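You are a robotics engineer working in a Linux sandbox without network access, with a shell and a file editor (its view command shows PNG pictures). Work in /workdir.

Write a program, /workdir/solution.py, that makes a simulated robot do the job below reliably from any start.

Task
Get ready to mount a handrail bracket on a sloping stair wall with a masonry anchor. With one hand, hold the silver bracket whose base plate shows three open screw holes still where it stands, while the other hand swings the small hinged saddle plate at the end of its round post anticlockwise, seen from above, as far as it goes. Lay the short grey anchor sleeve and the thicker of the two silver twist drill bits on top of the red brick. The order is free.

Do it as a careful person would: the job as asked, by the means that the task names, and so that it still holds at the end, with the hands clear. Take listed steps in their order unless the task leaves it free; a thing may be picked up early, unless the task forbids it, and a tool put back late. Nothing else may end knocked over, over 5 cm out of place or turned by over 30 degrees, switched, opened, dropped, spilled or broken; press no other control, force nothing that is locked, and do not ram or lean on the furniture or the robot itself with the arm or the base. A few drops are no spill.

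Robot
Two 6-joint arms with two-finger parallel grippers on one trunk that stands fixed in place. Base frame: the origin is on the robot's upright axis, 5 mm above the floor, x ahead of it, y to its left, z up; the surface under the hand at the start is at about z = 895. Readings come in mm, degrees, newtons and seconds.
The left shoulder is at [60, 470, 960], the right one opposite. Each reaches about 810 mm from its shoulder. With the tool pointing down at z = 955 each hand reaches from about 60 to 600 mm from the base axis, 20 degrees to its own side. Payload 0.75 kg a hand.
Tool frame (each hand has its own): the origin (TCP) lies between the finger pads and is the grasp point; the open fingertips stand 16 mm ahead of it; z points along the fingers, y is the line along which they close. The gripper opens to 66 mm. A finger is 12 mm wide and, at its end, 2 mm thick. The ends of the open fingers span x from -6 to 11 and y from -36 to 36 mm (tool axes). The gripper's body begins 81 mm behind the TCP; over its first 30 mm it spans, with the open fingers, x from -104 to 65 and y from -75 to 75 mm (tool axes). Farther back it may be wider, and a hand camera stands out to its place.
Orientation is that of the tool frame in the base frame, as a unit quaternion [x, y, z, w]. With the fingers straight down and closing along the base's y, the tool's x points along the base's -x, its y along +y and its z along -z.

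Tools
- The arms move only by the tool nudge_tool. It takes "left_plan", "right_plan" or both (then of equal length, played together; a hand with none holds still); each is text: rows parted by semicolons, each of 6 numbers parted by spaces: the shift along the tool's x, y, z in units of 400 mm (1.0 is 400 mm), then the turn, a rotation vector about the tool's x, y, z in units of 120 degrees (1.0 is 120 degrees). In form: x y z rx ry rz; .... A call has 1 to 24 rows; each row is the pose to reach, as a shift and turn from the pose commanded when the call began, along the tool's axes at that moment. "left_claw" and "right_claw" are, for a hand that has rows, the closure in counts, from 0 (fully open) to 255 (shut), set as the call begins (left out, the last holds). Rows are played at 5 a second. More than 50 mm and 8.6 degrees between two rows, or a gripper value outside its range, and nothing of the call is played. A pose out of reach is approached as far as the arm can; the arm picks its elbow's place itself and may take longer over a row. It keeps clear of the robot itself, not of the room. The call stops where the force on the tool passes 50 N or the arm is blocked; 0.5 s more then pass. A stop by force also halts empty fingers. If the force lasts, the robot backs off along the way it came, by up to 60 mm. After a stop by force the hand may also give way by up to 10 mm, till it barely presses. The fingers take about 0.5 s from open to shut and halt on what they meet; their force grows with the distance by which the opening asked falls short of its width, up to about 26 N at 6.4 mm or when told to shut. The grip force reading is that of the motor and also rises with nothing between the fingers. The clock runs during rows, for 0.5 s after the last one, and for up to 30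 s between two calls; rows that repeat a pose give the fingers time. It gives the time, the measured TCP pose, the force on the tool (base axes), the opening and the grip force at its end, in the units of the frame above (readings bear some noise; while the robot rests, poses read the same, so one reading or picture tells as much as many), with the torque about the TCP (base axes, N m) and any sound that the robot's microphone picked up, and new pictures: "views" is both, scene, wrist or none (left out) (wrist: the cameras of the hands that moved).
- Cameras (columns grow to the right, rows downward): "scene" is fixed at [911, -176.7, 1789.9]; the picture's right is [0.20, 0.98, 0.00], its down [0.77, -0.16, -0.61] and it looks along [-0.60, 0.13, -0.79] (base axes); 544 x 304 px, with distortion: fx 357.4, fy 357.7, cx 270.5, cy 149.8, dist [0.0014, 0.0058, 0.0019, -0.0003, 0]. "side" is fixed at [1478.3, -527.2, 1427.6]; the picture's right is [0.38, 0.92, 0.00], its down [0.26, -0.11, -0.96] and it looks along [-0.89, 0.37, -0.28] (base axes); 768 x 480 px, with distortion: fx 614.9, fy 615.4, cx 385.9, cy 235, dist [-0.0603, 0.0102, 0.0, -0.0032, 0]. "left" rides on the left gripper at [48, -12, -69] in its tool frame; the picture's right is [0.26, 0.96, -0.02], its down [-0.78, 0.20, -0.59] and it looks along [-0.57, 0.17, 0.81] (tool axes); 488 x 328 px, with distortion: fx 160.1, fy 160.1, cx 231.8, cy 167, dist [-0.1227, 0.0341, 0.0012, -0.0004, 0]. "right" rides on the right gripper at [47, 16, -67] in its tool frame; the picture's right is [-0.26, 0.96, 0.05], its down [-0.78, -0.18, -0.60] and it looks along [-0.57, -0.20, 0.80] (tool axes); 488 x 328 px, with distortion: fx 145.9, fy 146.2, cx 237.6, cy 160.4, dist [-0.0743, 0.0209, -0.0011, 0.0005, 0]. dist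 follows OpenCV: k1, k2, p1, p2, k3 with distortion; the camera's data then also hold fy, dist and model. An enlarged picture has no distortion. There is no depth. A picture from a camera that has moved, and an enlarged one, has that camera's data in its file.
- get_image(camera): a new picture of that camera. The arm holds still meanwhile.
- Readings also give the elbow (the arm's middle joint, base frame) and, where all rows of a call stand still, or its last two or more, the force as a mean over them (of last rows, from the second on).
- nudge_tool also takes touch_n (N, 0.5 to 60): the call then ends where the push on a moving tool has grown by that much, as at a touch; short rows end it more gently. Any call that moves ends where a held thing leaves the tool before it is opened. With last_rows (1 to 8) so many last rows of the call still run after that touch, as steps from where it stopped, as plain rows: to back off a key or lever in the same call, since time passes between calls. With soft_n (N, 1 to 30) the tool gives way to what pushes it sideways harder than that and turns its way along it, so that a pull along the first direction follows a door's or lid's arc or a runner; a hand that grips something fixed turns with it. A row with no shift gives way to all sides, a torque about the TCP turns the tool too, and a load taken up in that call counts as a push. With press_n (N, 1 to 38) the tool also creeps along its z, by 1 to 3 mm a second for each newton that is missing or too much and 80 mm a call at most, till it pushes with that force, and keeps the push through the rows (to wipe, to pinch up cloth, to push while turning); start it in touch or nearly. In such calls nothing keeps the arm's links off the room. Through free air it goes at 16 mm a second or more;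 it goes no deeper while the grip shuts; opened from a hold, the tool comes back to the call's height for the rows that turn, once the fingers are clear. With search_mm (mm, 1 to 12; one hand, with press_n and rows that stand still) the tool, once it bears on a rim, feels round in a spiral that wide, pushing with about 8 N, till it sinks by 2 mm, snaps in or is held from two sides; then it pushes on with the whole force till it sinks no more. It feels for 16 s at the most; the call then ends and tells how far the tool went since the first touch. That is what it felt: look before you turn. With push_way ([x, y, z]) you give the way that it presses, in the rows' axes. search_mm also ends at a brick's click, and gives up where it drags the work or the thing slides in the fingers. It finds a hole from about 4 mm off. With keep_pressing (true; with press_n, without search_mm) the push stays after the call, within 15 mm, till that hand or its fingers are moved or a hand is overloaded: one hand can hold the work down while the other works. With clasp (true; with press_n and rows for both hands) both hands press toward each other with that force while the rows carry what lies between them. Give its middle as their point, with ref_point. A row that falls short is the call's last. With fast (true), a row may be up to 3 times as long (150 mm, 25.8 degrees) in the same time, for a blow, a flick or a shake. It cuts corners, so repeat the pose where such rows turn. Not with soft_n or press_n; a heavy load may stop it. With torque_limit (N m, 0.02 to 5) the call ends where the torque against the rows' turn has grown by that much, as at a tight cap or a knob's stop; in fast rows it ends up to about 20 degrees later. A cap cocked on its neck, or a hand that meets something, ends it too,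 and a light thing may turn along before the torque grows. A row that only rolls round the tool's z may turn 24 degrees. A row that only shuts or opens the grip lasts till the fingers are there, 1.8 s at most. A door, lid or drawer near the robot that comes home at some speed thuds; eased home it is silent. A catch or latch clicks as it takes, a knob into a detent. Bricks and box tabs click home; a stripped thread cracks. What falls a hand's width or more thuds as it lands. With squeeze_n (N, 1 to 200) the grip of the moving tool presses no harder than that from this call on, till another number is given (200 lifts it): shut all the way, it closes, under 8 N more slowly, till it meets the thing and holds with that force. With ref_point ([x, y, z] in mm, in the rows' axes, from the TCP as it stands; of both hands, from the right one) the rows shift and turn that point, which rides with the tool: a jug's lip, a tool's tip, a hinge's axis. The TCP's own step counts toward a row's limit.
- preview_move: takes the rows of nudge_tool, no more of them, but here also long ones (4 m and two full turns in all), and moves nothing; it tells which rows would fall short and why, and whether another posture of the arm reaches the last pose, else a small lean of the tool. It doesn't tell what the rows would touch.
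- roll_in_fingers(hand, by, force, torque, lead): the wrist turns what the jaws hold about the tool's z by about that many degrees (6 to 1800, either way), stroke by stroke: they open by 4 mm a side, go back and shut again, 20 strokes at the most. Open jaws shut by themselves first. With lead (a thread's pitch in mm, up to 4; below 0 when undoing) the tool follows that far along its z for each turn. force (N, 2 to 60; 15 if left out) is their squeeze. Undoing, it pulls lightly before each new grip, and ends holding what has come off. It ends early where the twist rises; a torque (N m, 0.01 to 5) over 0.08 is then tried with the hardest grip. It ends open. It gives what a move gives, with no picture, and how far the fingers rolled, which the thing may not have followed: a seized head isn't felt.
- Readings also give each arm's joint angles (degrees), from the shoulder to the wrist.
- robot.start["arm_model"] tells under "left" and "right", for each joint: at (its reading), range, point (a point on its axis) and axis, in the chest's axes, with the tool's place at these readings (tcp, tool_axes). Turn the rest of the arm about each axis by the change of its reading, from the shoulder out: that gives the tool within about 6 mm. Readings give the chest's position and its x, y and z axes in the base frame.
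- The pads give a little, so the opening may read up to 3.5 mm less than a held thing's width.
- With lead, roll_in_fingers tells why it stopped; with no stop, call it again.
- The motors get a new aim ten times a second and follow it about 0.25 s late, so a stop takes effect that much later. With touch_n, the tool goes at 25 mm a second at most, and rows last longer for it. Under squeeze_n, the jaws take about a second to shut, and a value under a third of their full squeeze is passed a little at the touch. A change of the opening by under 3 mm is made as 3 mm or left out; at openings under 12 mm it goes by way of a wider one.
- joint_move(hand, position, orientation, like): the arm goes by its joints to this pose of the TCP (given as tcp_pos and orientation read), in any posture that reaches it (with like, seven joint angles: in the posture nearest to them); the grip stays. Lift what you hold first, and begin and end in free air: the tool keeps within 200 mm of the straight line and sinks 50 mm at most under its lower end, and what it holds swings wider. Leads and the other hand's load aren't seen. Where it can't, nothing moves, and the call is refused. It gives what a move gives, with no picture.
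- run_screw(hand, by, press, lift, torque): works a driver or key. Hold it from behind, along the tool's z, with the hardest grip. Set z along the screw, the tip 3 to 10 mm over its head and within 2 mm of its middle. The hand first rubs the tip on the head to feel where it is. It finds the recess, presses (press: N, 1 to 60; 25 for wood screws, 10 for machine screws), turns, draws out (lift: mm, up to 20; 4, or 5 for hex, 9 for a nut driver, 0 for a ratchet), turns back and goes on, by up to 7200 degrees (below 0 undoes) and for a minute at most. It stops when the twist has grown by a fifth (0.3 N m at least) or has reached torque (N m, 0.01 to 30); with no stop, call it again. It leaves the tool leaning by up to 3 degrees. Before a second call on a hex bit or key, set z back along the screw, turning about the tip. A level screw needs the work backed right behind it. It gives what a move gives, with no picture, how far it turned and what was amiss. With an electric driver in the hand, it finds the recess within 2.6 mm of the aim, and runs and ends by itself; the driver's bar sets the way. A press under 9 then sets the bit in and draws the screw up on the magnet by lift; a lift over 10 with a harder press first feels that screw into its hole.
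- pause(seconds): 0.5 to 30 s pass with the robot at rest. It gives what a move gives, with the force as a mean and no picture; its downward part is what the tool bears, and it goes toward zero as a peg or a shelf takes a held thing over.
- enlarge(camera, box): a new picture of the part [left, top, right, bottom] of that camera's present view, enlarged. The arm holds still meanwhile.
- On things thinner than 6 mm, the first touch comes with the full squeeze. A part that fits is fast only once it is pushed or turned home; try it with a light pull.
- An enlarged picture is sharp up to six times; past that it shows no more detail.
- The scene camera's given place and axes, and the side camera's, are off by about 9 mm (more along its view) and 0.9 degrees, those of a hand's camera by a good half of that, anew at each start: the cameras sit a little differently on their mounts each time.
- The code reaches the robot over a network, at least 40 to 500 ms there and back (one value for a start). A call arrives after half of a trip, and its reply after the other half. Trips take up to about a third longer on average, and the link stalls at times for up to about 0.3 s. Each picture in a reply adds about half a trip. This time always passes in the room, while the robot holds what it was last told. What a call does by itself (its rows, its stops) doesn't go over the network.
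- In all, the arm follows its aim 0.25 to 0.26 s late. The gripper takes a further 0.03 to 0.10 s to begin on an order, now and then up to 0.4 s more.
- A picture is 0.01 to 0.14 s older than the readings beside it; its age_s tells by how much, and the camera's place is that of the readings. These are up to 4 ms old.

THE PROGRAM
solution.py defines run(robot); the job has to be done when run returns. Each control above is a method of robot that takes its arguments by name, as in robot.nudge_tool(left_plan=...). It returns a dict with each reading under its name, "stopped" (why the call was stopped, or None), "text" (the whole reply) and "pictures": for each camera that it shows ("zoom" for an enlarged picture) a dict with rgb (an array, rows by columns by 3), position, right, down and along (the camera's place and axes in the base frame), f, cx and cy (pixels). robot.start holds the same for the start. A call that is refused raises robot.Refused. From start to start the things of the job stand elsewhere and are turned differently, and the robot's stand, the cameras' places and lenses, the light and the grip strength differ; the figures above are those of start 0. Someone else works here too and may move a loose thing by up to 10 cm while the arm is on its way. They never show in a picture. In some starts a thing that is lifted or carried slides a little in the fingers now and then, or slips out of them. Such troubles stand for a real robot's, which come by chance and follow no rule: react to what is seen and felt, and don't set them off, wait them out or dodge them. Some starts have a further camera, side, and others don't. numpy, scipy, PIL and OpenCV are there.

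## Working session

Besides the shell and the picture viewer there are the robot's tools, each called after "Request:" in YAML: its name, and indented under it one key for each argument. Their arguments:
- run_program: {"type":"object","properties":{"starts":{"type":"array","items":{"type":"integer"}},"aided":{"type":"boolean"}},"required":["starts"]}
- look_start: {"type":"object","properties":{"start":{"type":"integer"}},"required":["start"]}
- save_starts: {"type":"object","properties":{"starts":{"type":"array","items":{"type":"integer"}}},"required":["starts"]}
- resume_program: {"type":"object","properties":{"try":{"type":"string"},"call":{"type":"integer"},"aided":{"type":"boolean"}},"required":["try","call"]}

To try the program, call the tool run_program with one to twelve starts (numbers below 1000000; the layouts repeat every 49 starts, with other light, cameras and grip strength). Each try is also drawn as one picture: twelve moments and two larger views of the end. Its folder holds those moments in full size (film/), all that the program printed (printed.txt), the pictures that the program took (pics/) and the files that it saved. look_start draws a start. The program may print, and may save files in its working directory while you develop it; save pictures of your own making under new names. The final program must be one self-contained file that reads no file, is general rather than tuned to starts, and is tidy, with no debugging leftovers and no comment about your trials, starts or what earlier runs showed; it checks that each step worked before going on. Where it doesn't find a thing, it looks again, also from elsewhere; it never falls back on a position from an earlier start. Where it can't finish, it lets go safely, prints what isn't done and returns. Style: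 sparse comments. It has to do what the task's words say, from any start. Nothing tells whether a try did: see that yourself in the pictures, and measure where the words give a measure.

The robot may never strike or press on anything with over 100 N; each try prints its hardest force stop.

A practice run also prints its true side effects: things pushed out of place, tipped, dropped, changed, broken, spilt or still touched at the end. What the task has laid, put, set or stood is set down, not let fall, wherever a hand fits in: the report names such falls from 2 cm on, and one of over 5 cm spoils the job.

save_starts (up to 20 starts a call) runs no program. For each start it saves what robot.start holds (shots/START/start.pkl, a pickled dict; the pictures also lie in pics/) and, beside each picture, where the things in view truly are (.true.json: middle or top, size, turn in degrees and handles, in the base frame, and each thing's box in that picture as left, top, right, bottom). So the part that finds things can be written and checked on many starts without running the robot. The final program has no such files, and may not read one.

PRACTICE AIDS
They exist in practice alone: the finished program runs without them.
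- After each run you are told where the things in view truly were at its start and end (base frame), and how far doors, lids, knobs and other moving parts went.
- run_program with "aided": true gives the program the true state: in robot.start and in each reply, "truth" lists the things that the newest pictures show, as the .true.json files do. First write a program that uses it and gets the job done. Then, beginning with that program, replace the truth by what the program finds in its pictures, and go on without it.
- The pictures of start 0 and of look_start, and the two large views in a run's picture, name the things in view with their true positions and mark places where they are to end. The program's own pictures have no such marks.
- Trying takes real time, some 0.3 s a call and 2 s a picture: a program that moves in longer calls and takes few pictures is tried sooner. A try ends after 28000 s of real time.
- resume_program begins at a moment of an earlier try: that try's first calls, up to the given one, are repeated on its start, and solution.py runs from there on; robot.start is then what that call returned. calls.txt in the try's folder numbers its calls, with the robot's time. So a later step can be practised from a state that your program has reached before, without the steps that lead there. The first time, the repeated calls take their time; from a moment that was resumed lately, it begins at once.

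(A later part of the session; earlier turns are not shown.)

```bash
cd /workdir && cat p1_geo.py p3_arm.py
```

```text
"""Swing the handrail bracket's saddle to its stop, then lay the anchor sleeve and the thick bit on the brick.

Lengths are in mm, angles in degrees. Things are found by fitting their outlines to the edges in a picture.
"""
from collections import Counter
from contextlib import suppress
from copy import copy
from dataclasses import dataclass, replace
from functools import lru_cache
from itertools import chain, product

import cv2
import numpy as np
from scipy.spatial import ConvexHull
from scipy.spatial.transform import Rotation

X, Y, Z = np.eye(3)


class Trouble(Exception):
    pass


class Hopeless(Trouble):
    pass


# Geometry

def turn(vector):
    return Rotation.from_rotvec(vector, degrees=True).as_matrix()


def turn_of(matrix):
    return Rotation.from_matrix(matrix).as_rotvec(degrees=True)


def about_z(angle):
    c, s = np.cos(np.radians(angle)), np.sin(np.radians(angle))
    return np.array([[c, -s, 0], [s, c, 0], [0, 0, 1]])


def about_y(angle):
    c, s = np.cos(np.radians(angle)), np.sin(np.radians(angle))
    return np.array([[c, 0, s], [0, 1, 0], [-s, 0, c]])


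def heading(v):
    return np.degrees(np.arctan2(v[1], v[0]))


def size(v):
    return float(np.linalg.norm(v))


def unit(v):
    return v / np.maximum(np.linalg.norm(v, axis=-1, keepdims=True), 1e-9)


class Pose:
    def __init__(self, place=(0, 0, 0), axes=np.eye(3)):
        self.place, self.axes = np.array(place, float), axes

    @staticmethod
    def putting(point, place, axes):
        """The pose with these axes that has its own point at place."""
        return Pose(place - axes @ point, axes)

    def __call__(self, points):
        return np.asarray(points) @ self.axes.T + self.place

    def __matmul__(self, other):
        return Pose(self(other.place), self.axes @ other.axes)

    def local(self, points):
        return (points - self.place) @ self.axes

    def inverse(self):
        return Pose(-self.place @ self.axes, self.axes.T)

    def moved(self, shift):
        return Pose(self.place + shift, self.axes)

    def swung(self, angle):
        return Pose(self.place, about_z(angle) @ self.axes)

    def level(self):
        return Pose(self.place, about_z(heading(self.axes[:, 0])))


class Solid:
    """The convex hull of some corners."""

    def __init__(self, corners):
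        self.corners = np.array(corners, float)
        hull = ConvexHull(self.corners)
        self.planes = np.unique(hull.equations.round(5), axis=0)
        blends = np.array([b for b in product(range(5), repeat=3) if sum(b) == 4]) / 4
        self.skin = np.unique((blends @ self.corners[hull.simplices]).reshape(-1, 3).round(1), axis=0)

    def heights(self, points):
        return points @ self.planes[:, :3].T + self.planes[:, 3]

    def gap(self, points):
        return self.heights(points).max(-1).min()

    def hides(self, points, eye, margin=0.0):
        start = self.heights(points) - margin
        rise = self.heights(eye) - margin - start
        crossing = -start / np.where(rise == 0, 1e-9, rise)
        entry = np.where(rise < 0, crossing, 0).max(-1)
        leave = np.where(rise >= 0, crossing, 1).min(-1)
        return np.maximum(entry, 0) < np.minimum(leave, 1)


def box(xs, ys, zs):
    return Solid(list(product(xs, ys, zs)))


def line(a, b, count):
    a, b = np.array(a, float), np.array(b, float)
    return a + np.outer((np.arange(count) + 0.5) / count, b - a), np.tile(unit(b - a), (count, 1))


def arc(centre, first, second, angles):
    c, s = np.cos(np.radians(angles))[:, None], np.sin(np.radians(angles))[:, None]
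    return centre + c * first + s * second, unit(c * second - s * first)


def join(curves):
    """Points, tangents and part names of (name, curve) pairs."""
    return (np.vstack([c[0] for _, c in curves]), np.vstack([c[1] for _, c in curves]),
            np.concatenate([[name] * len(c[0]) for name, c in curves]))


# The hand, in its tool frame

FULL_OPENING = 66.0
TIP = np.array([3.2, 0, 16])
LENS = np.array([49, 0, -67])
DOWN = np.diag([1.0, -1, -1])
HAND_BODY = [box((-38, 38), (-76, 76), (-118, -81)), box((-45, 45), (-45, 45), (-235, -118)),
             box((-110, -38), (-30, 30), (-155, -94)), box((30, 68), (-32, 32), (-105, -55))]


@lru_cache(maxsize=None)
def fingers(opening):
    sections = [(16, (-1.8, 8.2), (0, 1.2)), (-36, (-20, 19), (4.5, 24)), (-81, (-20, 19), (4.5, 24))]
    return [Solid([(x, s * (opening / 2 + y), z) for z, xs, ys in sections for x in xs for y in ys])
            for s in (-1, 1)]


def hand_solids(opening):
    return fingers(round(opening)) + HAND_BODY


def skin_of(solids):
    return np.vstack([solid.skin for solid in solids])


def clearance(pose, solids, other_pose, others):
    theirs = pose.local(other_pose(skin_of(others)))
    ours = other_pose.local(pose(skin_of(solids)))
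    return min([solid.gap(theirs) for solid in solids] + [other.gap(ours) for other in others])


# The robot

class Linkage:
    """Waist, shoulder, elbow and a spherical wrist, for either arm in the right arm's signs."""
    used = [0, 1, 3, 4, 5, 6]
    straightest = 34
    flip = 80

    def __init__(self, start, side):
        model = start['arm_model'][side]
        mirror = np.sign(model['axis'][0][2])
        self.signs = np.array([mirror, 1, 1, mirror, 1, mirror])
        self.low, self.high = np.sort(np.array(model['range'])[self.used] * self.signs[:, None], axis=1).T
        self.low[2] = self.straightest
        at = np.array(model['at'])[self.used] * self.signs
        shoulder, elbow, wrist = (np.array(model['point'][i]) for i in (1, 3, 5))
        self.shoulder = shoulder + start['chest position']
        self.upper, self.fore, self.hand = size(elbow - shoulder), size(wrist - elbow), size(model['tcp'] - wrist)
        self.crank = heading((about_z(-at[0]) @ (elbow - shoulder))[[2, 0]]) - at[1]

    def forward(self, q):
        waist = about_z(q[0])
        fore = waist @ about_y(q[1] + q[2])
        axes = fore @ about_z(q[3]) @ about_y(q[4]) @ about_z(q[5])
        elbow = self.shoulder + self.upper * (waist @ about_y(q[1] + self.crank))[:, 2]
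        return Pose(elbow + self.fore * fore[:, 2] + self.hand * axes[:, 2], axes)

    def inverse(self, pose):
        wrist = pose(-self.hand * Z) - self.shoulder
        cosine = (wrist @ wrist - self.upper ** 2 - self.fore ** 2) / (2 * self.upper * self.fore)
        if abs(cosine) >= 1:
            return None
        bend = np.arccos(cosine)
        upper = heading([wrist[2], size(wrist[:2])]) - heading([self.upper + self.fore * cosine, self.fore * np.sin(bend)])
        q = [heading(wrist), upper - self.crank, np.degrees(bend) + self.crank]
        m = (about_z(q[0]) @ about_y(q[1] + q[2])).T @ pose.axes
        q = np.array(q + [heading(m[:2, 2]), heading([m[2, 2], size(m[:2, 2])]), heading([-m[2, 0], m[2, 1]])])
        return q if ((q >= self.low) & (q <= self.high)).all() else None

    def eased(self, pose):
        """The pose, leant about the fingertips towards the shoulder if that brings it within reach."""
        axis = unit(np.cross(self.shoulder - pose(TIP), pose.axes[:, 2]))
        for angle in range(22):
            leant = Pose.putting(TIP, pose(TIP), turn(angle * axis) @ pose.axes)
            q = self.inverse(leant)
            if q is not None and q[2] > self.straightest + 3:
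                return leant
        return pose

    def strain(self, *poses):
        """A cost that grows towards the joints' ends and the straight wrist; infinite out of reach or if the wrist flips."""
        joints = []
        for pose in poses:
            q = self.inverse(pose)
            if q is None or joints and np.abs(q - joints[-1]).max() > self.flip:
                return np.inf
            joints.append(q)
        q = np.array(joints)
        room = np.c_[np.minimum(q - self.low, self.high - q) - [5, 5, 5, 5, 5, 18], q[:, 4] - 15, (115 - np.abs(q[:, 3])) / 2]
        return np.inf if room.min() < 0 else float((np.maximum(1 - room / 18, 0) ** 2).sum(1).max())

    def jacobian(self, q, point):
        here = self.forward(q)
        steps = [self.forward(q + d) for d in 0.01 * np.eye(6)]
        return np.column_stack([np.r_[s(point) - here(point), turn_of(s.axes @ here.axes.T)] for s in steps]) / 0.01


@dataclass
class Load:
    """The openings between which a thing is held, and the one that lets it go."""
    thinnest: float
    thickest: float
    loose: float


class Arm:
    # How far a joint's aim must swing over before the joint follows a reversal.
    play = np.array([0.22, 1.85, 0.55, 0.2, 0.3, 0.15])

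    def __init__(self, cell, side):
        self.cell, self.side = cell, side
        self.linkage = Linkage(cell.robot.start, side)
        picture = cell.robot.start['pictures'][side]
        self.camera = View(picture)
        self.mount = self.pose.inverse() @ Pose(self.camera.eye, self.camera.axes)
        self.lens_error, self.lens_score, self.load = np.zeros(3), FINGERTIPS.least_score, None
        self.reset_aim()

    def reading(self, name):
        return self.cell.readings[f'{self.side}_{name}']

    @property
    def pose(self):
        return Pose(self.reading('tcp_pos'), Rotation.from_quat(self.reading('orientation')).as_matrix())

    @property
    def joints(self):
        return np.array(self.reading('joint angles'))[self.linkage.used] * self.linkage.signs

    @property
    def opening(self):
        return self.reading('gripper_width')

    def reset_aim(self):
        self.aim, self.way = self.joints, np.zeros(6)

    def rows(self, aims):
        origin = self.linkage.forward(self.aim).inverse()
        steps = [origin @ self.linkage.forward(q) for q in aims]
        return ';'.join(' '.join(f'{v:.6f}' for v in np.r_[s.place / 400, turn_of(s.axes) / 120]) for s in steps)

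    def send(self, aims, **options):
        for first in range(0, len(aims), 24):
            self.cell.play({self: aims[first:first + 24]}, **options)

    def turn_joints(self, changes):
        """Play a row for each change of the joints, taking up their play where they reverse."""
        aims = [self.aim]
        for change in changes:
            way = np.where(np.abs(change) > 0.05, np.sign(change), self.way)
            aims.append(aims[-1] + change + self.play * (way - self.way) / 2)
            self.way = way
        self.send(aims[1:])

    def path(self, start, goal, pace):
        """Joint angles along the fingertips' straight way between two poses, or None."""
        first, last = self.linkage.inverse(start), self.linkage.inverse(self.linkage.eased(goal))
        if last is None:
            return None
        first = self.joints if first is None else first
        rows = int(max(size(goal(TIP) - start(TIP)) / pace, size((last - first)[3:]) / 5.5)) + 1
        path = [first]
        for share in np.arange(1, rows + 1) / rows:
            axes = self.linkage.forward(first + share * (last - first)).axes
            q = self.linkage.inverse(Pose.putting(TIP, start(TIP) + share * (goal(TIP) - start(TIP)), axes))
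            if q is None or np.abs(q - path[-1]).max() > 25:
                return None
            path.append(q)

    def go(self, goal, pace=25.0, aloft=False):
        path = self.path(self.pose, goal, pace)
        if path is None or not aloft and np.ptp(path, axis=0).max() > self.linkage.flip:
            raise Trouble(f'the {self.side} arm has no way to its goal')
        self.turn_joints(np.vstack([np.diff(path, axis=0), np.zeros(6)]))

    def swing_to(self, goal):
        """Go by the joints, which also works from a stretched or odd posture."""
        joints = self.linkage.inverse(goal)
        like = np.insert(joints * self.linkage.signs, 2, 0)
        reply = self.cell.robot.joint_move(hand=self.side, position=goal.place.tolist(), like=like.tolist(),
                                           orientation=Rotation.from_matrix(goal.axes).as_quat().tolist())
        self.cell.readings.update(reply)
        self.reset_aim()
        if reply['stopped']:
            raise Trouble(f"a move fell short: {reply['stopped']}")
        self.aim = joints

    def edge(self, shift, axes, point=TIP):
        """One small step of a point of the hand; the other joints spare the stiff shoulder a reversal."""
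        jacobian = self.linkage.jacobian(self.joints, point)
        twist = turn_of(axes @ self.pose.axes.T)
        weights = np.array([1, 1, 1, 0.6, 0.6, 0.6])
        wanted = np.r_[shift, twist * min(1, 3 / max(size(twist), 1e-6))] * weights
        for free in (np.ones(6), np.array([1, 0, 1, 1, 1, 1])):
            j = jacobian * weights[:, None] * free
            change = np.linalg.solve(j.T @ j + 0.03 * np.eye(6), j.T @ wanted)
            if change[1] * self.way[1] >= 0 or abs(change[1]) > 1.2:
                break
        self.turn_joints([change / max(np.abs(change).max() / 5, 1)])

    def bear_down(self):
        """Make the joints' friction resist any lifting."""
        self.turn_joints([np.array([0, 0.25, 0.1, 0, 0, 0])])

    def lift(self, height):
        """Rise by the shoulder alone; it starts late, and the other joints would drag the fingertips meanwhile."""
        top = self.pose(TIP)[2] + height
        for _ in range(16):
            if self.pose(TIP)[2] < top:
                self.turn_joints([np.array([0, -0.5, 0, 0, 0, 0])])

    def near(self, goal, point, tolerance):
        twist = size(turn_of(goal.axes @ self.pose.axes.T))
        return size(goal(point) - self.pose(point)) < tolerance and twist < 2 + tolerance / 4

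    def settle(self, goal, point=TIP, tolerance=1.2):
        goal = self.linkage.eased(goal)
        for _ in range(5):
            if self.near(goal, point, tolerance):
                return
            if self.near(goal, point, 11):
                self.edge(0.85 * (goal(point) - self.pose(point)), goal.axes, point)
            else:
                self.go(goal, 12)

    def grip(self, opening, rows=2, **options):
        claw = int(round(255 * (1 - opening / FULL_OPENING)))
        self.send([self.aim] * rows, **{f'{self.side}_claw': claw}, **options)

    def clasp(self, load):
        """Shut with all force; naming a limit only makes the jaws go slowly."""
        self.load = load
        self.grip(0, squeeze_n=60)
        self.check_hold()

    @property
    def holds(self):
        return self.load is not None and self.load.thinnest < self.opening < self.load.thickest

    def check_hold(self):
        if not self.holds:
            raise Trouble(f'the {self.side} hand has no proper hold, at {self.opening:.0f} mm')

    def release(self):
        if self.load:
            load, self.load = self.load, None
            self.grip(load.loose)

    def touch_down(self, goal):
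        """Lower the fingertips over their goal until they lag by more than friction has made them, and ease off."""
        goal = self.linkage.eased(goal)
        aims, lag, sunk = [], 0.0, 0.0
        while (height := (self.pose(TIP) - goal(TIP))[2]) > -24:
            if lag > (6.3 if height < 18 else 16):
                return self.send([aims[-3]])
            aims.append(self.aim)
            self.edge((goal(TIP) - self.pose(TIP)) * [0.6, 0.6, 0] * (sunk > 1) - 2.5 * Z, goal.axes if sunk > 1 else self.pose.axes)
            sunk = height - (self.pose(TIP) - goal(TIP))[2]
            lag = max((min(lag, 0) if sunk > 1 else lag) + 2.5 - max(sunk, 0), -6)
        raise Trouble('the hand met no surface')

    def set_down(self, goal):
        """Let go in two steps, so that a round thing comes to rest between the fingertips."""
        self.settle(goal.moved(30 * Z), tolerance=5)
        self.touch_down(goal)
        self.grip(self.opening + 3.2)
        self.release()

    def view(self, points, detail, blockers=()):
        whole, lens = copy(self.camera), self.pose @ self.mount
        shift = self.pose.axes @ self.lens_error
        whole.eye, whole.axes = lens.place + shift, lens.axes
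        picture = self.cell.enlarged(self.side, whole, points, detail)
        return picture and View(picture, shift, [(self.pose, fingers(round(self.opening)), 1), *blockers], self.camera.cast)

    def calibrate(self):
        """Find the camera's true place on the hand from the open fingertips; tells whether they showed clearly."""
        tips = self.pose(FINGERTIPS.outline(None, 0)[0])
        view = self.view(np.vstack([around(tip, 14, 14) for tip in tips]), 0)
        view.blockers = []
        seen = FINGERTIPS.locate(view, self.pose)
        if seen.score > self.lens_score:
            self.lens_error, self.lens_score = self.lens_error - self.pose.local(seen.pose.place), seen.score
        return seen.score > 0.75


class Cell:
    """The robot with its latest readings and its cameras."""

    def __init__(self, robot):
        self.robot = robot
        self.readings = dict(robot.start)
        self.arms = [Arm(self, side) for side in ('left', 'right')]
        self.scene = View(robot.start['pictures']['scene'])
        self.scene_error = np.zeros(3)

    def other(self, arm):
        return self.arms[arm is self.arms[0]]

    def play(self, aims, **options):
        """Play each arm's joint aims as rows, together."""
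        reply = self.robot.nudge_tool(**{f'{arm.side}_plan': arm.rows(rows) for arm, rows in aims.items()}, **options)
        self.readings.update(reply)
        for arm, rows in aims.items():
            arm.aim = rows[-1]
        if reply['stopped'] or 'out of reach' in reply['text']:
            for arm in aims:
                arm.reset_aim()
            raise Trouble(f"a move fell short: {reply['stopped'] or 'out of reach'}")

    def enlarged(self, name, whole, points, detail):
        """A picture of these points with about detail pixels a mm, joined from tiles; None if they are out of view."""
        pixels = whole.project(points)
        low, high = np.maximum(pixels.min(0), 0), np.minimum(pixels.max(0), whole.shape)
        if (high - low).min() < 8:
            return None
        zoom = min(detail / whole.scale(points.mean(0)), 6)
        counts = np.ceil((high - low) * zoom / whole.shape - 0.15).clip(1).astype(int)
        step = (high - low) / counts
        tiles = []
        for index in np.array(list(np.ndindex(*counts))):
            box = np.r_[low + step * index - 3, low + step * (index + 1) + 3].clip(0, np.tile(whole.shape, 2))
            tiles.append(self.robot.enlarge(camera=name, box=[int(v) for v in box])['pictures']['zoom'])
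        return stitched(tiles)

    def view(self, points, detail, blockers=()):
        picture = self.enlarged('scene', self.scene, points - self.scene_error, detail)
        hands = [(arm.pose, hand_solids(arm.opening), 5) for arm in self.arms]
        return picture and View(picture, self.scene_error, [*hands, *blockers], self.scene.cast)


def stitched(tiles):
    """One picture from overlapping tiles, blended since each has an exposure of its own."""
    if len(tiles) == 1:
        return tiles[0]
    focal = tiles[0]['f']
    frames = [(np.array([[0, 0], t['rgb'].shape[1::-1]]) - [t['cx'], t['cy']]) * focal / t['f'] for t in tiles]
    low, high = np.vstack(frames).min(0), np.vstack(frames).max(0)
    total = 30 * np.append(np.median([tile['rgb'][::9, ::9] for tile in tiles], axis=(0, 1, 2)), 1).astype(np.float32)
    for tile, frame in zip(tiles, frames):
        rows, columns = (np.minimum(np.arange(n), np.arange(n)[::-1]) for n in tile['rgb'].shape[:2])
        weight = np.minimum.outer(rows, columns)[..., None].astype(np.float32) ** 2
        place = np.column_stack([np.eye(2) * focal / tile['f'], frame[0] - low])
        total = total + cv2.warpAffine(np.dstack([tile['rgb'] * weight, weight]), place, (high - low).astype(int))
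    return dict(tiles[0], rgb=total[..., :3] / total[..., 3:], cx=-low[0], cy=-low[1])


def around(centre, radius, height=0.0):
    """Points on a level ring, and on its copies above and below."""
    ring = arc(centre, radius * X, radius * Y, np.arange(0, 360, 30))[0]
    return np.vstack([ring - height * Z, ring + height * Z])
```

```bash
cd /workdir && cat p4_plan.py; cat dev.py
```

```text
# Plans: hand poses in the frame of the thing that they work on

PADS = np.array([3.0, 0, 10.5])
RIM_OPENING = 28
POST_LOAD, RIM_LOAD = Load(7, 19, FULL_OPENING), Load(0.6, 8, 20)
OVERTURN = 9.0


def attitude(course, lean, tilt=0.0):
    """Fingers down and camera ahead, leant forward, tilted sideways and set on a course."""
    return about_z(course) @ turn(tilt * X) @ about_y(-lean) @ DOWN


def backed(pose, distance, rise=0.0):
    return pose.moved(rise * Z - distance * pose.axes[:, 2])


def crowding(gap, least, ample):
    return np.inf if gap < least else 2 * max(0.0, (ample - gap) / (ample - least)) ** 2


def lowest(pose):
    return pose(skin_of(HAND_BODY))[:, 2].min()


def cheapest(options, further):
    """The (cost, choice) option that is cheapest with its further cost added, which is slow to reckon."""
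    lead = np.inf, None
    for cost, choice in sorted(options, key=lambda option: option[0]):
        if cost >= lead[0]:
            break
        lead = min(lead, (cost + further(choice), choice), key=lambda option: option[0])
    return lead


def chosen(options, further, excuse):
    _, choice = cheapest(options, further)
    if choice is None:
        raise Hopeless(excuse)
    return choice


def holds(arm, bracket, hindrance):
    """Grips on the post, far enough ahead of the upright that no fingertip pries at it."""
    for facing, lean, tilt in product((1, -1), range(-12, 61, 12), range(-66, 67, 6)):
        spot = BRACKET.pivot * Z + (11 + 10 / np.cos(np.radians(lean)) + abs(tilt) / 20) * X
        hold = Pose.putting(PADS, spot, attitude(90 - 90 * facing, facing * lean, tilt))
        pose = bracket @ hold
        cost = 3 * arm.linkage.strain(backed(pose, 50, 45), backed(pose, 30, 20), pose)
        if cost < np.inf:
            cost += (min(facing * lean, 0) / 28) ** 2 + (tilt / 45) ** 2 + ((lean - 40) / 50) ** 2 + crowding(lowest(hold), 15, 50)
            yield cost + hindrance(pose, FULL_OPENING), hold


@dataclass
class Twist:
    """A pinch on the faces of the saddle's rim. Shutting the jaws brings the saddle round to the first angle."""
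    pinch: Pose
    first: float

    def at(self, angle, deeper=0.0):
        pose = BRACKET.saddle(angle) @ backed(self.pinch, -deeper)
        return Pose.putting(PADS, pose(PADS), about_z(max(self.first - angle, 0)) @ pose.axes)

    def sweep(self, count):
        return [self.at(angle) for angle in np.linspace(self.first, BRACKET.stop + OVERTURN, count)]


def twists(arm, bracket, hindrance):
    """The fingers point at the post's axis and stop just short of the hinge."""
    for facing, lean, tilt, ahead in product((1, -1), range(-34, 55, 8), range(16, 41, 6), (0, 12, 24)):
        axes = attitude(90 * facing, lean, facing * tilt)
        y, z = -9.2 * unit(axes[1:, 2])
        twist = Twist(Pose.putting(TIP, BRACKET.rail + [-np.sqrt(21 ** 2 - z ** 2), y, z], axes), bracket.angle + ahead)
        poses = [bracket.pose @ pose for pose in twist.sweep(5)]
        cost = 3 * arm.linkage.strain(backed(poses[0], 45, 25), *poses, backed(poses[-1], 32, 10))
        if cost < np.inf and twist.first <= max(bracket.angle, BRACKET.stop):
            cost += ((tilt - 8 - 2.3 * z) / 8) ** 2 + ((lean - 20) / 50) ** 2 + ahead / 24 + crowding(lowest(twist.at(0)), 15, 50)
            cost += min(arm.linkage.strain(bracket.pose @ twist.at(BRACKET.stop + 24)), 2)
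            yield cost + max(hindrance(pose, RIM_OPENING) for pose in poses[::4]), twist


def plan_swing(arms, bracket, hindrance):
    """Holder, hold, turner and twist."""
    def between(choice):
        _, hold, _, twist = choice
        cost = 0
        for pose in twist.sweep(2):
            cost += crowding(clearance(hold, HAND_BODY, pose, HAND_BODY), 15, 45)
            cost += crowding(clearance(hold, hand_solids(16), pose, hand_solids(RIM_OPENING)), 6, 16) if cost < np.inf else 0
        return cost

    options = [(a + b, (holder, hold, turner, twist)) for holder, turner in (arms, arms[::-1]) for (a, hold), (b, twist)
               in product(holds(holder, bracket.pose, hindrance), twists(turner, bracket, hindrance))]
    return chosen(options, between, 'it is not within reach of both hands')


@lru_cache(maxsize=None)
def pinch(course, lean, tilt):
    """The hand on a rod that lies along the course at the origin, its fingertips down on the surface."""
    axes = attitude(course, lean, tilt)
    return Pose.putting(TIP, 5 * abs(axes[2, 0]) * Z, axes)


def rolling(course, tilt):
    """How far a rod runs off the lower finger of a tilted hand."""
    return 36 * ramp(abs(tilt), 32, 48) * np.sign(tilt) * about_z(course) @ Y


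@lru_cache(maxsize=None)
def layings(rod):
    """Places, courses and tilts on the brick, with their costs; half of the top is best left for the other rod."""
    options = []
    for x, y, course, tilt in product(range(-64, 65, 16), range(-27, 28, 9), range(0, 360, 20), range(-48, 49, 12)):
        spot = np.array([x, y, BRICK.height])
        rest = np.abs(spot + 0.65 * rolling(course, tilt))[:2]
        overhang = max(0, *(rest + rod.radius * np.abs(about_z(course)[:2, 0]) - [92, 45]))
        options.append((size([(rest[0] - 32) / 28, rest[1] / 13, tilt / 24, overhang / 12]) ** 2, (spot, course, tilt)))
    return options


def plan_laying(arm, rod, lean, brick, taken):
    """The cost of laying a rod on the brick, clear of the rods on it, and the hand's pose for that."""
    def hand_at(spot, course, tilt):
        return pinch(course, lean, tilt).moved(spot)

    def further(choice):
        (spot, course, tilt), hand = choice, hand_at(*choice)
        cost = 3 * arm.linkage.strain((brick @ hand).moved(20 * Z))
        for other in taken if cost < np.inf else ():
            run = [Pose(spot + share * rolling(course, tilt), about_z(course)) for share in (0, 0.8)]
            cost += 4 * crowding(min(clearance(pose, rod.solids, *other) for pose in run), 3, 33)
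            cost += crowding(clearance(hand, fingers(18), *other), 5, 18)
        return cost

    cost, choice = cheapest(layings(rod), further)
    return cost, choice and hand_at(*choice)


def plan_pick(arms, rod, place, brick, hindrance, taken):
    """Arm, lean and pinch; the lean has to suit the laying too, since the rod must come down level."""
    @lru_cache(maxsize=None)
    def laying(arm, lean):
        return plan_laying(arm, rod, lean, brick, taken)[0]

    def further(choice):
        arm, lean, hand = choice
        return hindrance(place @ hand, rod.width + 10) + laying(arm, lean)

    options = []
    for arm, course, lean, tilt in product(arms, (0, 180), range(-36, 37, 6), range(-25, 26, 5)):
        hand = pinch(course, lean, tilt)
        cost = 3 * arm.linkage.strain(backed(place @ hand, 0, 36), place @ hand)
        options.append((cost + ((lean - 10) / 30) ** 2 + (tilt / 6) ** 2 + crowding(lowest(hand), 14, 30), (arm, lean, hand)))
    return chosen(options, further, f'no hand can take the {rod.name} to the brick')




# ---- dev hooks
import pickle as _pk, time as _time
_T, _LOG, _PIC = {}, [], {}
_NAMES = {'bracket': 'bare handrail bracket', 'brick': 'brick', 'anchor sleeve': 'lead anchor', 'thick drill bit': 'thick masonry bit'}


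def _true(name):
    t = _T.get(_NAMES.get(name))
    if not t:
        return None
    if name == 'bracket':
        A = about_z(t['yaw'] + 90)
        s = _T['bracket saddle']
        return Sighting(Pose(np.array(s['pivot']) - A @ BRACKET.pivot, A), s['now'])
    if name == 'brick':
        return Sighting(Pose(t['centre'][:2] + [t['foot_top_z'][0]], about_z(t['yaw'])))
    return Sighting(Pose(np.array(t['centre']) - 4.3 * Z, about_z(t['yaw'] + 90)))


class _Spy:
    def __init__(self, robot):
        self._r, self.start, self.Refused, self.n = robot, robot.start, robot.Refused, 0
        _T.update({t['name']: t for t in robot.start.get('truth') or []})

    def __getattr__(self, name):
        def call(**kw):
            r = getattr(self._r, name)(**kw)
            self.n += 1
            _T.update({t['name']: t for t in r.get('truth') or []})
            _LOG.append(('call', self.n, name, kw, {k: v for k, v in r.items() if k not in ('pictures', 'text')},
                         [l for l in r['text'].split('\n') if 'reach' in l or 'sound' in l.lower() or 'stop' in l.lower()]))
            return r
        return call


_view_init, _find, _rfind, _run = View.__init__, Shape.find, Rod.find, run


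def _init(self, picture, shift=0.0, blockers=(), cast=1):
    _view_init(self, picture, shift, blockers, cast)
    self.source = (dict(picture, cast=cast), shift)


def _keep(view):
    picture, shift = view.source
    return (dict(picture, rgb=cv2.imencode('.png', np.round(picture['rgb']).astype(np.uint8))[1]), shift,
            [(p.place, p.axes, [s.corners for s in ss], m) for p, ss, m in view.blockers])


def _plain(s):
    return s and (s.pose.place, s.pose.axes, s.angle, s.score)


_adj = Brick.adjusted


def _logged_find(self, view, guess, *a, **k):
    t0 = _time.time()
    seen = (_adj if not a else _find if self.bulky else _rfind)(self, view, guess, *a, **k)
    true = _true(self.name)
    _LOG.append(('find', _SPY.n, self.name, _keep(view), _plain(guess), a, k, _plain(seen), _plain(true), _T.get(_NAMES.get(self.name))))
    ref = true or guess
    yaw = (heading(seen.pose.axes[:, 0]) - heading(ref.pose.axes[:, 0]) + self.symmetry / 2) % self.symmetry - self.symmetry / 2
    _say('%3d %-7s s%.2f d%s y%.0f a%.0f/%.0f %.1fs' % (_SPY.n, self.name[-7:] + '*' * (not a), seen.score, np.round(seen.pose.place - ref.pose.place).astype(int), yaw, seen.angle, ref.angle, _time.time() - t0))
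    return seen


_OUT = []
_print = print


def _say(*a):
    _OUT.append(' '.join(str(x) for x in a))


def print(*a):
    _say(*a)
    if _LOUD:
        _print(*a)


def run(robot):
    global _SPY
    _SPY = _Spy(robot)
    View.__init__, Shape.find, Rod.find, Brick.adjusted = _init, _logged_find, _logged_find, _logged_find
    _LOG.append(('start', {k: v for k, v in robot.start.items() if k != 'pictures'}))
    try:
        _run(_SPY)
    finally:
        _pk.dump(_LOG, open('log.pkl', 'wb'))
        open('dev.txt', 'w').write('\n'.join(_OUT) + '\n')
_LOUD = True
```

```bash
cd /workdir && cat p2_see.py | head -330
```

```text
# Pictures

class View:
    def __init__(self, picture, shift=0.0, blockers=(), cast=1):
        self.rgb = (picture['rgb'] / cast).astype(np.float32)
        self.eye = np.array(picture['position']) + shift
        self.axes = np.column_stack([picture['right'], picture['down'], picture['along']])
        self.focal = picture['f']
        self.centre = np.array([picture['cx'], picture['cy']])
        self.bend = picture.get('dist', [0, 0])[:2]
        self.shape = np.array(self.rgb.shape[1::-1])
        self.blockers = list(blockers)
        grey = self.rgb.mean(2)
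        white = np.maximum(np.median(self.rgb[grey >= np.percentile(grey, 75)], axis=0), 40)
        self.cast = white / white.mean()
        self.paint(grey * 200 / white.mean())

    def paint(self, grey):
        self.grey = blurred(grey.astype(np.float32), 0.8)
        self.slope = np.dstack([cv2.Sobel(self.grey, -1, 1, 0), cv2.Sobel(self.grey, -1, 0, 1)]) / 8
        self.plain = morphed((np.abs(self.slope).sum(2) < 3).astype(np.uint8), cv2.MORPH_ERODE, 41)
        self.fields = {}

    def repainted(self, grey):
        other = copy(self)
        other.paint(grey)
        return other

    def project(self, points):
        local = (points - self.eye) @ self.axes
        flat = local[..., :2] / np.maximum(local[..., 2:], 1.0)
        if any(self.bend):
            r2 = np.minimum((flat ** 2).sum(-1, keepdims=True), 4)
            flat = flat * (1 + self.bend[0] * r2 + self.bend[1] * r2 ** 2)
        return flat * self.focal + self.centre

    def on_level(self, pixels, height):
        rays = np.dstack([(pixels - self.centre) / self.focal, np.ones(pixels.shape[:2])]) @ self.axes.T
        return self.eye + rays * (height - self.eye[2]) / np.minimum(rays[..., 2:], -0.01)

    def scale(self, point):
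        return self.focal / max((point - self.eye) @ self.axes[:, 2], 30)

    def normals(self, points, tangents):
        along = unit(self.project(points + 0.1 * tangents) - self.project(points))
        return along[:, ::-1] * [-1, 1]

    def shows(self, points):
        pixels = self.project(points)
        shown = ((pixels > 1) & (pixels < self.shape - 2)).all(-1)
        for pose, solids, margin in self.blockers:
            local, eye = pose.local(points), pose.local(self.eye)
            for solid in solids:
                shown &= ~solid.hides(local, eye, margin)
        return shown

    def field(self, blur):
        """Edge directions as doubled angles, of length near 1 where an edge is clear."""
        step = max(round(3 * np.log2(blur)), -1)
        if step not in self.fields:
            blur = 2 ** (step / 3)
            gx, gy = cv2.split(self.slope)
            a, b, energy = (blurred(m, blur) for m in (gx * gx - gy * gy, 2 * gx * gy, gx * gx + gy * gy))
            self.fields[step] = np.dstack([a, b]) / (energy + 9 / max(blur, 1) ** 0.5)[..., None]
        return self.fields[step]

    def agreement(self, points, tangents, shifts, blur):
        """How well an edge runs along each outline point, for each shift of the outline: -1 to 1."""
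        nx, ny = self.normals(points, tangents).T
        seen = sample(self.field(blur * self.scale(points.mean(0))), self.project(points + shifts[:, None]))
        return seen[..., 0] * (nx * nx - ny * ny) + seen[..., 1] * 2 * nx * ny

    def snap(self, points, tangents, reach):
        """The nearest strong edge across each outline point: pixels, normals and weights."""
        reach = max(reach * self.scale(points.mean(0)), 2)
        pixels, normals = self.project(points), self.normals(points, tangents)
        steps = np.linspace(-reach, reach, 41)
        slope = sample(self.slope, pixels[:, None] + normals[:, None] * steps[:, None])
        across = np.abs((slope * normals[:, None]).sum(-1))
        strength = np.maximum(3 * across - 2 * np.linalg.norm(slope, axis=-1), 0)
        peaks = np.zeros_like(strength)
        peaks[:, 1:-1] = strength[:, 1:-1] * (across[:, 1:-1] >= np.maximum(across[:, 2:], across[:, :-2]))
        best = (np.sqrt(peaks) * np.exp(-0.6 * (steps / reach) ** 2)).argmax(1)
        weights = np.clip(peaks[np.arange(len(best)), best] / 4 - 0.25, 0, 1)
        return pixels + normals * steps[best, None], normals, weights


def sample(image, pixels):
    pixels = np.clip(pixels, -10, 10000).astype(np.float32)
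    parts = np.array_split(pixels, len(pixels) // 30000 + 1)
    return np.concatenate([cv2.remap(image, part, None, cv2.INTER_LINEAR) for part in parts])


def blurred(image, radius):
    return cv2.GaussianBlur(image, (0, 0), radius)


def morphed(image, operation, diameter):
    return cv2.morphologyEx(image, operation, cv2.getStructuringElement(cv2.MORPH_ELLIPSE, (diameter, diameter)))


def ramp(value, none, full):
    return np.clip((value - none) / (full - none), 0, 1)


def redness(rgb):
    r, g, b = cv2.split(blurred(rgb, 1))
    return ramp((r - np.maximum(g, b)) / (r + 15), 0.14, 0.28)


@dataclass
class Sighting:
    pose: Pose
    angle: float = 0.0
    score: float = 0.0
    on_red: bool = False
    roomiest: float = 0.0
    decoys: tuple = ()


def best(sightings):
    return max(sightings, key=lambda sighting: sighting.score)


class Shape:
    """A thing whose outline can be found in a view. Its origin is on the surface under its middle."""
    name = ''
    middle = np.zeros(3)
    radius = 0.0
    solids = ()
    bulky = True
    symmetry = 360
    grain = 3.0
    detail = 1.0
    tries = 4
    least_score = 0.5

    def outline(self, eye, angle):
        raise NotImplementedError

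    def bent(self, points, parts, angle):
        return points

    def hinged(self, view, sighting):
        return sighting

    def likeness(self, view, sighting):
        return 1.0

    def shown_outline(self, view, sighting):
        points, tangents, parts = self.outline(sighting.pose.local(view.eye), sighting.angle)
        shown = view.shows(sighting.pose(points))
        return points[shown], tangents[shown], parts[shown], shown.mean()

    def proposals(self, view, guess, reach, swing, rises):
        cells = int(np.ceil(reach * 5 / size(guess.pose.place - view.eye)))
        half = reach / cells
        ticks = np.linspace(-half, half, int(2 * half / self.grain) + 2)
        shifts = np.array(list(product(ticks, ticks, rises)))
        swing = min(swing, self.symmetry / 2)
        yaws = np.linspace(-swing, swing, 2 * int(np.radians(swing) * self.radius / self.grain / 1.6 + 0.5) + 1)
        found = []
        centres = (2 * np.arange(cells) + 1) * half - reach
        for dx, dy in product(centres, centres):
            centre = guess.pose.moved([dx, dy, 0])
            likely = shifts[self.likely(view, centre(self.middle) + shifts)]
            found += [self.best_shifted(view, replace(guess, pose=centre.swung(yaw)), likely) for yaw in yaws if len(likely)]
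        kept = []
        ends = np.array([X, -X]) * self.radius
        for one in sorted(found, key=lambda s: -s.score):
            if all(size(one.pose(ends) - other.pose(ends)) > 4 * self.grain for other in kept):
                kept.append(one)
            if len(kept) == self.tries * min(cells, 3):
                break
        return kept

    def likely(self, view, middles):
        pixels = view.project(middles)
        return ((pixels > -50) & (pixels < view.shape + 50)).all(1) & (sample(view.plain, pixels[:, None])[:, 0] < 1)

    def best_shifted(self, view, sighting, shifts):
        scores = self.rough_scores(view, sighting, shifts)
        return replace(sighting, pose=sighting.pose.moved(shifts[scores.argmax()]), score=scores.max())

    def rough_scores(self, view, sighting, shifts):
        pose = sighting.pose
        points, tangents, _ = self.outline(pose.local(view.eye), sighting.angle)
        return view.agreement(pose(points[::2]), tangents[::2] @ pose.axes.T, shifts, 0.45 * self.grain).mean(1)

    def refine(self, view, sighting, prior, spread):
        """Gauss-Newton fit of pose and angle; spread tells how far each may be from the prior."""
        for reach in np.array([2, 1.3, 0.8, 0.5, 0.4]) * self.grain:
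            points, tangents, parts, _ = self.shown_outline(view, sighting)
            if len(points) < 16:
                return replace(sighting, score=0.0)
            pose = sighting.pose
            scale = view.scale(pose(self.middle))
            pixels, normals, weights = view.snap(pose(points), tangents @ pose.axes.T, reach)
            noise = (0.3 * scale + 0.4) * np.sqrt(len(points) / 30)
            offset = np.r_[pose(self.middle) - prior.pose(self.middle), turn_of(pose.axes @ prior.pose.axes.T),
                           sighting.angle - prior.angle]

            def changed(x):
                return Pose.putting(self.middle, pose(self.middle) + x[:3], turn(x[3:6]) @ pose.axes)

            def misses(x):
                return ((view.project(changed(x)(self.bent(points, parts, x[6]))) - pixels) * normals).sum(1)

            x = np.zeros(7)
            miss = misses(x)
            slopes = np.column_stack([misses(d) - miss for d in 0.1 * np.eye(7)]) / 0.1
            firm = 1 / np.square(spread)
            for _ in range(6):
                trust = weights / (1 + ((miss + slopes @ x) / max(0.3 * reach * scale, 0.7)) ** 2) / noise ** 2
                x = -np.linalg.solve((slopes.T * trust) @ slopes + np.diag(firm), slopes.T @ (trust * miss) + firm * offset)
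            sighting = Sighting(changed(x), sighting.angle + x[6])
        return self.judged(view, sighting)

    def agreement(self, view, sighting):
        points, tangents, parts, share = self.shown_outline(view, sighting)
        if len(points) < 16:
            return np.zeros(len(points)), parts, 0.0
        pose = sighting.pose
        return view.agreement(pose(points), tangents @ pose.axes.T, np.zeros((1, 3)), 0.15 * self.grain)[0], parts, share

    def judged(self, view, sighting):
        agreement, _, share = self.agreement(view, sighting)
        return replace(sighting, score=share and agreement.mean() * self.likeness(view, sighting) * min(1, share / 0.5))

    def confirms(self, view, sighting):
        return sighting.score > self.least_score

    def find(self, view, guess, reach, swing, height):
        """The best sighting within reach and swing of the guess, given the doubt in its height."""
        def fit(start):
            prior = replace(start, pose=start.pose.moved((guess.pose.place - start.pose.place) * Z))
            fitted = self.refine(view, start, prior, np.array([100, 100, height, slope, slope, 400, 30]))
            return replace(fitted, score=fitted.score * (1 - 0.1 * size(fitted.pose.place - guess.pose.place) / max(reach, 60)))

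        slope, rises = min(height, 3), height * np.arange(-2, 3) if height > 5 else (0,)
        seen = best([fit(fit(one)) for one in [guess] + self.proposals(view, guess, reach, swing, rises)])
        gaze = unit(seen.pose(self.middle) - view.eye)
        nudges = np.vstack([view.axes.T[:2], 2 * gaze, 4 * gaze]) * self.grain
        for _ in range(3):
            start = best([seen, fit(self.hinged(view, seen))])
            seen = best([start] + [fit(replace(start, pose=start.pose.moved(nudge))) for nudge in (*nudges, *-nudges)])
            if seen.score < start.score + 0.01:
                break
        return seen


class Fingertips(Shape):
    name = 'fingertips'
    middle = TIP
    radius = 45
    grain = 1.2

    def outline(self, eye, angle):
        curves = []
        for s in (-1, 1):
            edges = [((7.2, 0, 16), (-0.8, 0, 16), 8), ((-2.15, 0.09, 15), (-9.5, 2, -6), 14),
                     ((8.4, 1.45, 15), (11.8, 8.95, -2), 14)]
            for a, b, count in edges:
                a, b = ((np.array(p) + Y * FULL_OPENING / 2) * [1, s, 1] for p in (a, b))
                curves.append(('finger', line(a, b, count)))
        return join(curves)

    def contrasts(self, view, tool, shifts):
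        """How much lighter it is just outside the outline than just inside, for each shift: 0 to 1."""
        points, tangents, _ = self.outline(None, 0)
        pixels, normals = view.project(tool(points) + shifts[:, None]), view.normals(tool(points), tangents @ tool.axes.T)
        cores = tool(np.sign(points) * [0, FULL_OPENING / 2 + 4, 0])
        outward = np.sign(((view.project(tool(points)) - view.project(cores)) * normals).sum(1, keepdims=True))
        step = 1.2 * view.scale(tool(TIP)) * outward * normals
        return ramp(sample(view.grey, pixels + step) / (sample(view.grey, pixels - step) + 5), 1, 1.5).mean(1)

    def rough_scores(self, view, sighting, shifts):
        return super().rough_scores(view, sighting, shifts) + self.contrasts(view, sighting.pose, shifts)

    def likeness(self, view, sighting):
        return self.contrasts(view, sighting.pose, np.zeros((1, 3)))[0]

    def locate(self, view, tool):
        """The hand's pose as its own camera sees it."""
        across, along = np.arange(-14, 14.1, 1.0), np.arange(-30, 30.1, 2.0)
        shifts = np.array(list(product(across, across, along))) @ view.axes.T
        guess = self.best_shifted(view, Sighting(tool), shifts)
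        return self.refine(view, guess, guess, np.array([50, 50, 50, 0.01, 0.01, 0.01, 1]))


class Bracket(Shape):
    """x runs along the post to the saddle; the angle is the saddle's, anticlockwise."""
    name = 'bracket'
    middle = np.array([10.0, 0, 40])
    radius = 70
    pivot = np.array([61.0, 0, 66])
    rail = np.array([25.3, 0, 0])
    stop = 40.0
    post = Solid([(x, 8 * np.cos(a), 66 + 8 * np.sin(a)) for x in (-18, 55) for a in np.arange(12) * np.pi / 6])
    upright = box((-17, 6), (-6, 6), (6, 60))
    plate = box((-55, 20.3), (-23.6, 23.6), (0, 6.4))
    hinge = box((55, 65), (-5, 5), (59, 73))
    solids = [post, upright, plate, box((55, 78), (-17, 17), (51, 81))]

    def __init__(self, holder=None):
        self.holder, self.least_score = holder, 0.33 if holder else 0.5

    def saddle(self, angle):
        return Pose(self.pivot, about_z(angle))

    def bent(self, points, parts, angle):
        return np.where((parts == 'saddle')[:, None], self.saddle(angle)(points - self.pivot), points)

    def hinged(self, view, sighting):
        return best([self.judged(view, replace(sighting, angle=angle)) for angle in np.linspace(-self.stop, self.stop, 17)])

    def outline(self, eye, angle):
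        saddle = self.saddle(angle)
        curves = [('saddle', (saddle(points), tangents @ saddle.axes.T)) for points, tangents in self.saddle_edges()]
        curves += [('post', edge) for edge in self.post_edges(eye)] + [('plate', edge) for edge in self.plate_edges(eye)]
        curves += [('hole', arc(np.array([x, y, 6.2]), 6.1 * X, 6.1 * Y, np.arange(0, 360, 36)))
                   for x, y in ((7.7, 16.2), (7.7, -16.2), (-43.5, 0))]
        points, tangents, parts = join(curves)
        shown = ~self.hides(points, eye, saddle)
        return points[shown], tangents[shown], parts[shown]

    def saddle_edges(self):
        yield line((-4.3, -4, 7.3), (-4.3, 4, 7.3), 4)
        for s in (-1, 1):
            yield line((-3.8, s * 4.5, 7.3), (3, s * 4.5, 7.3), 4)
```

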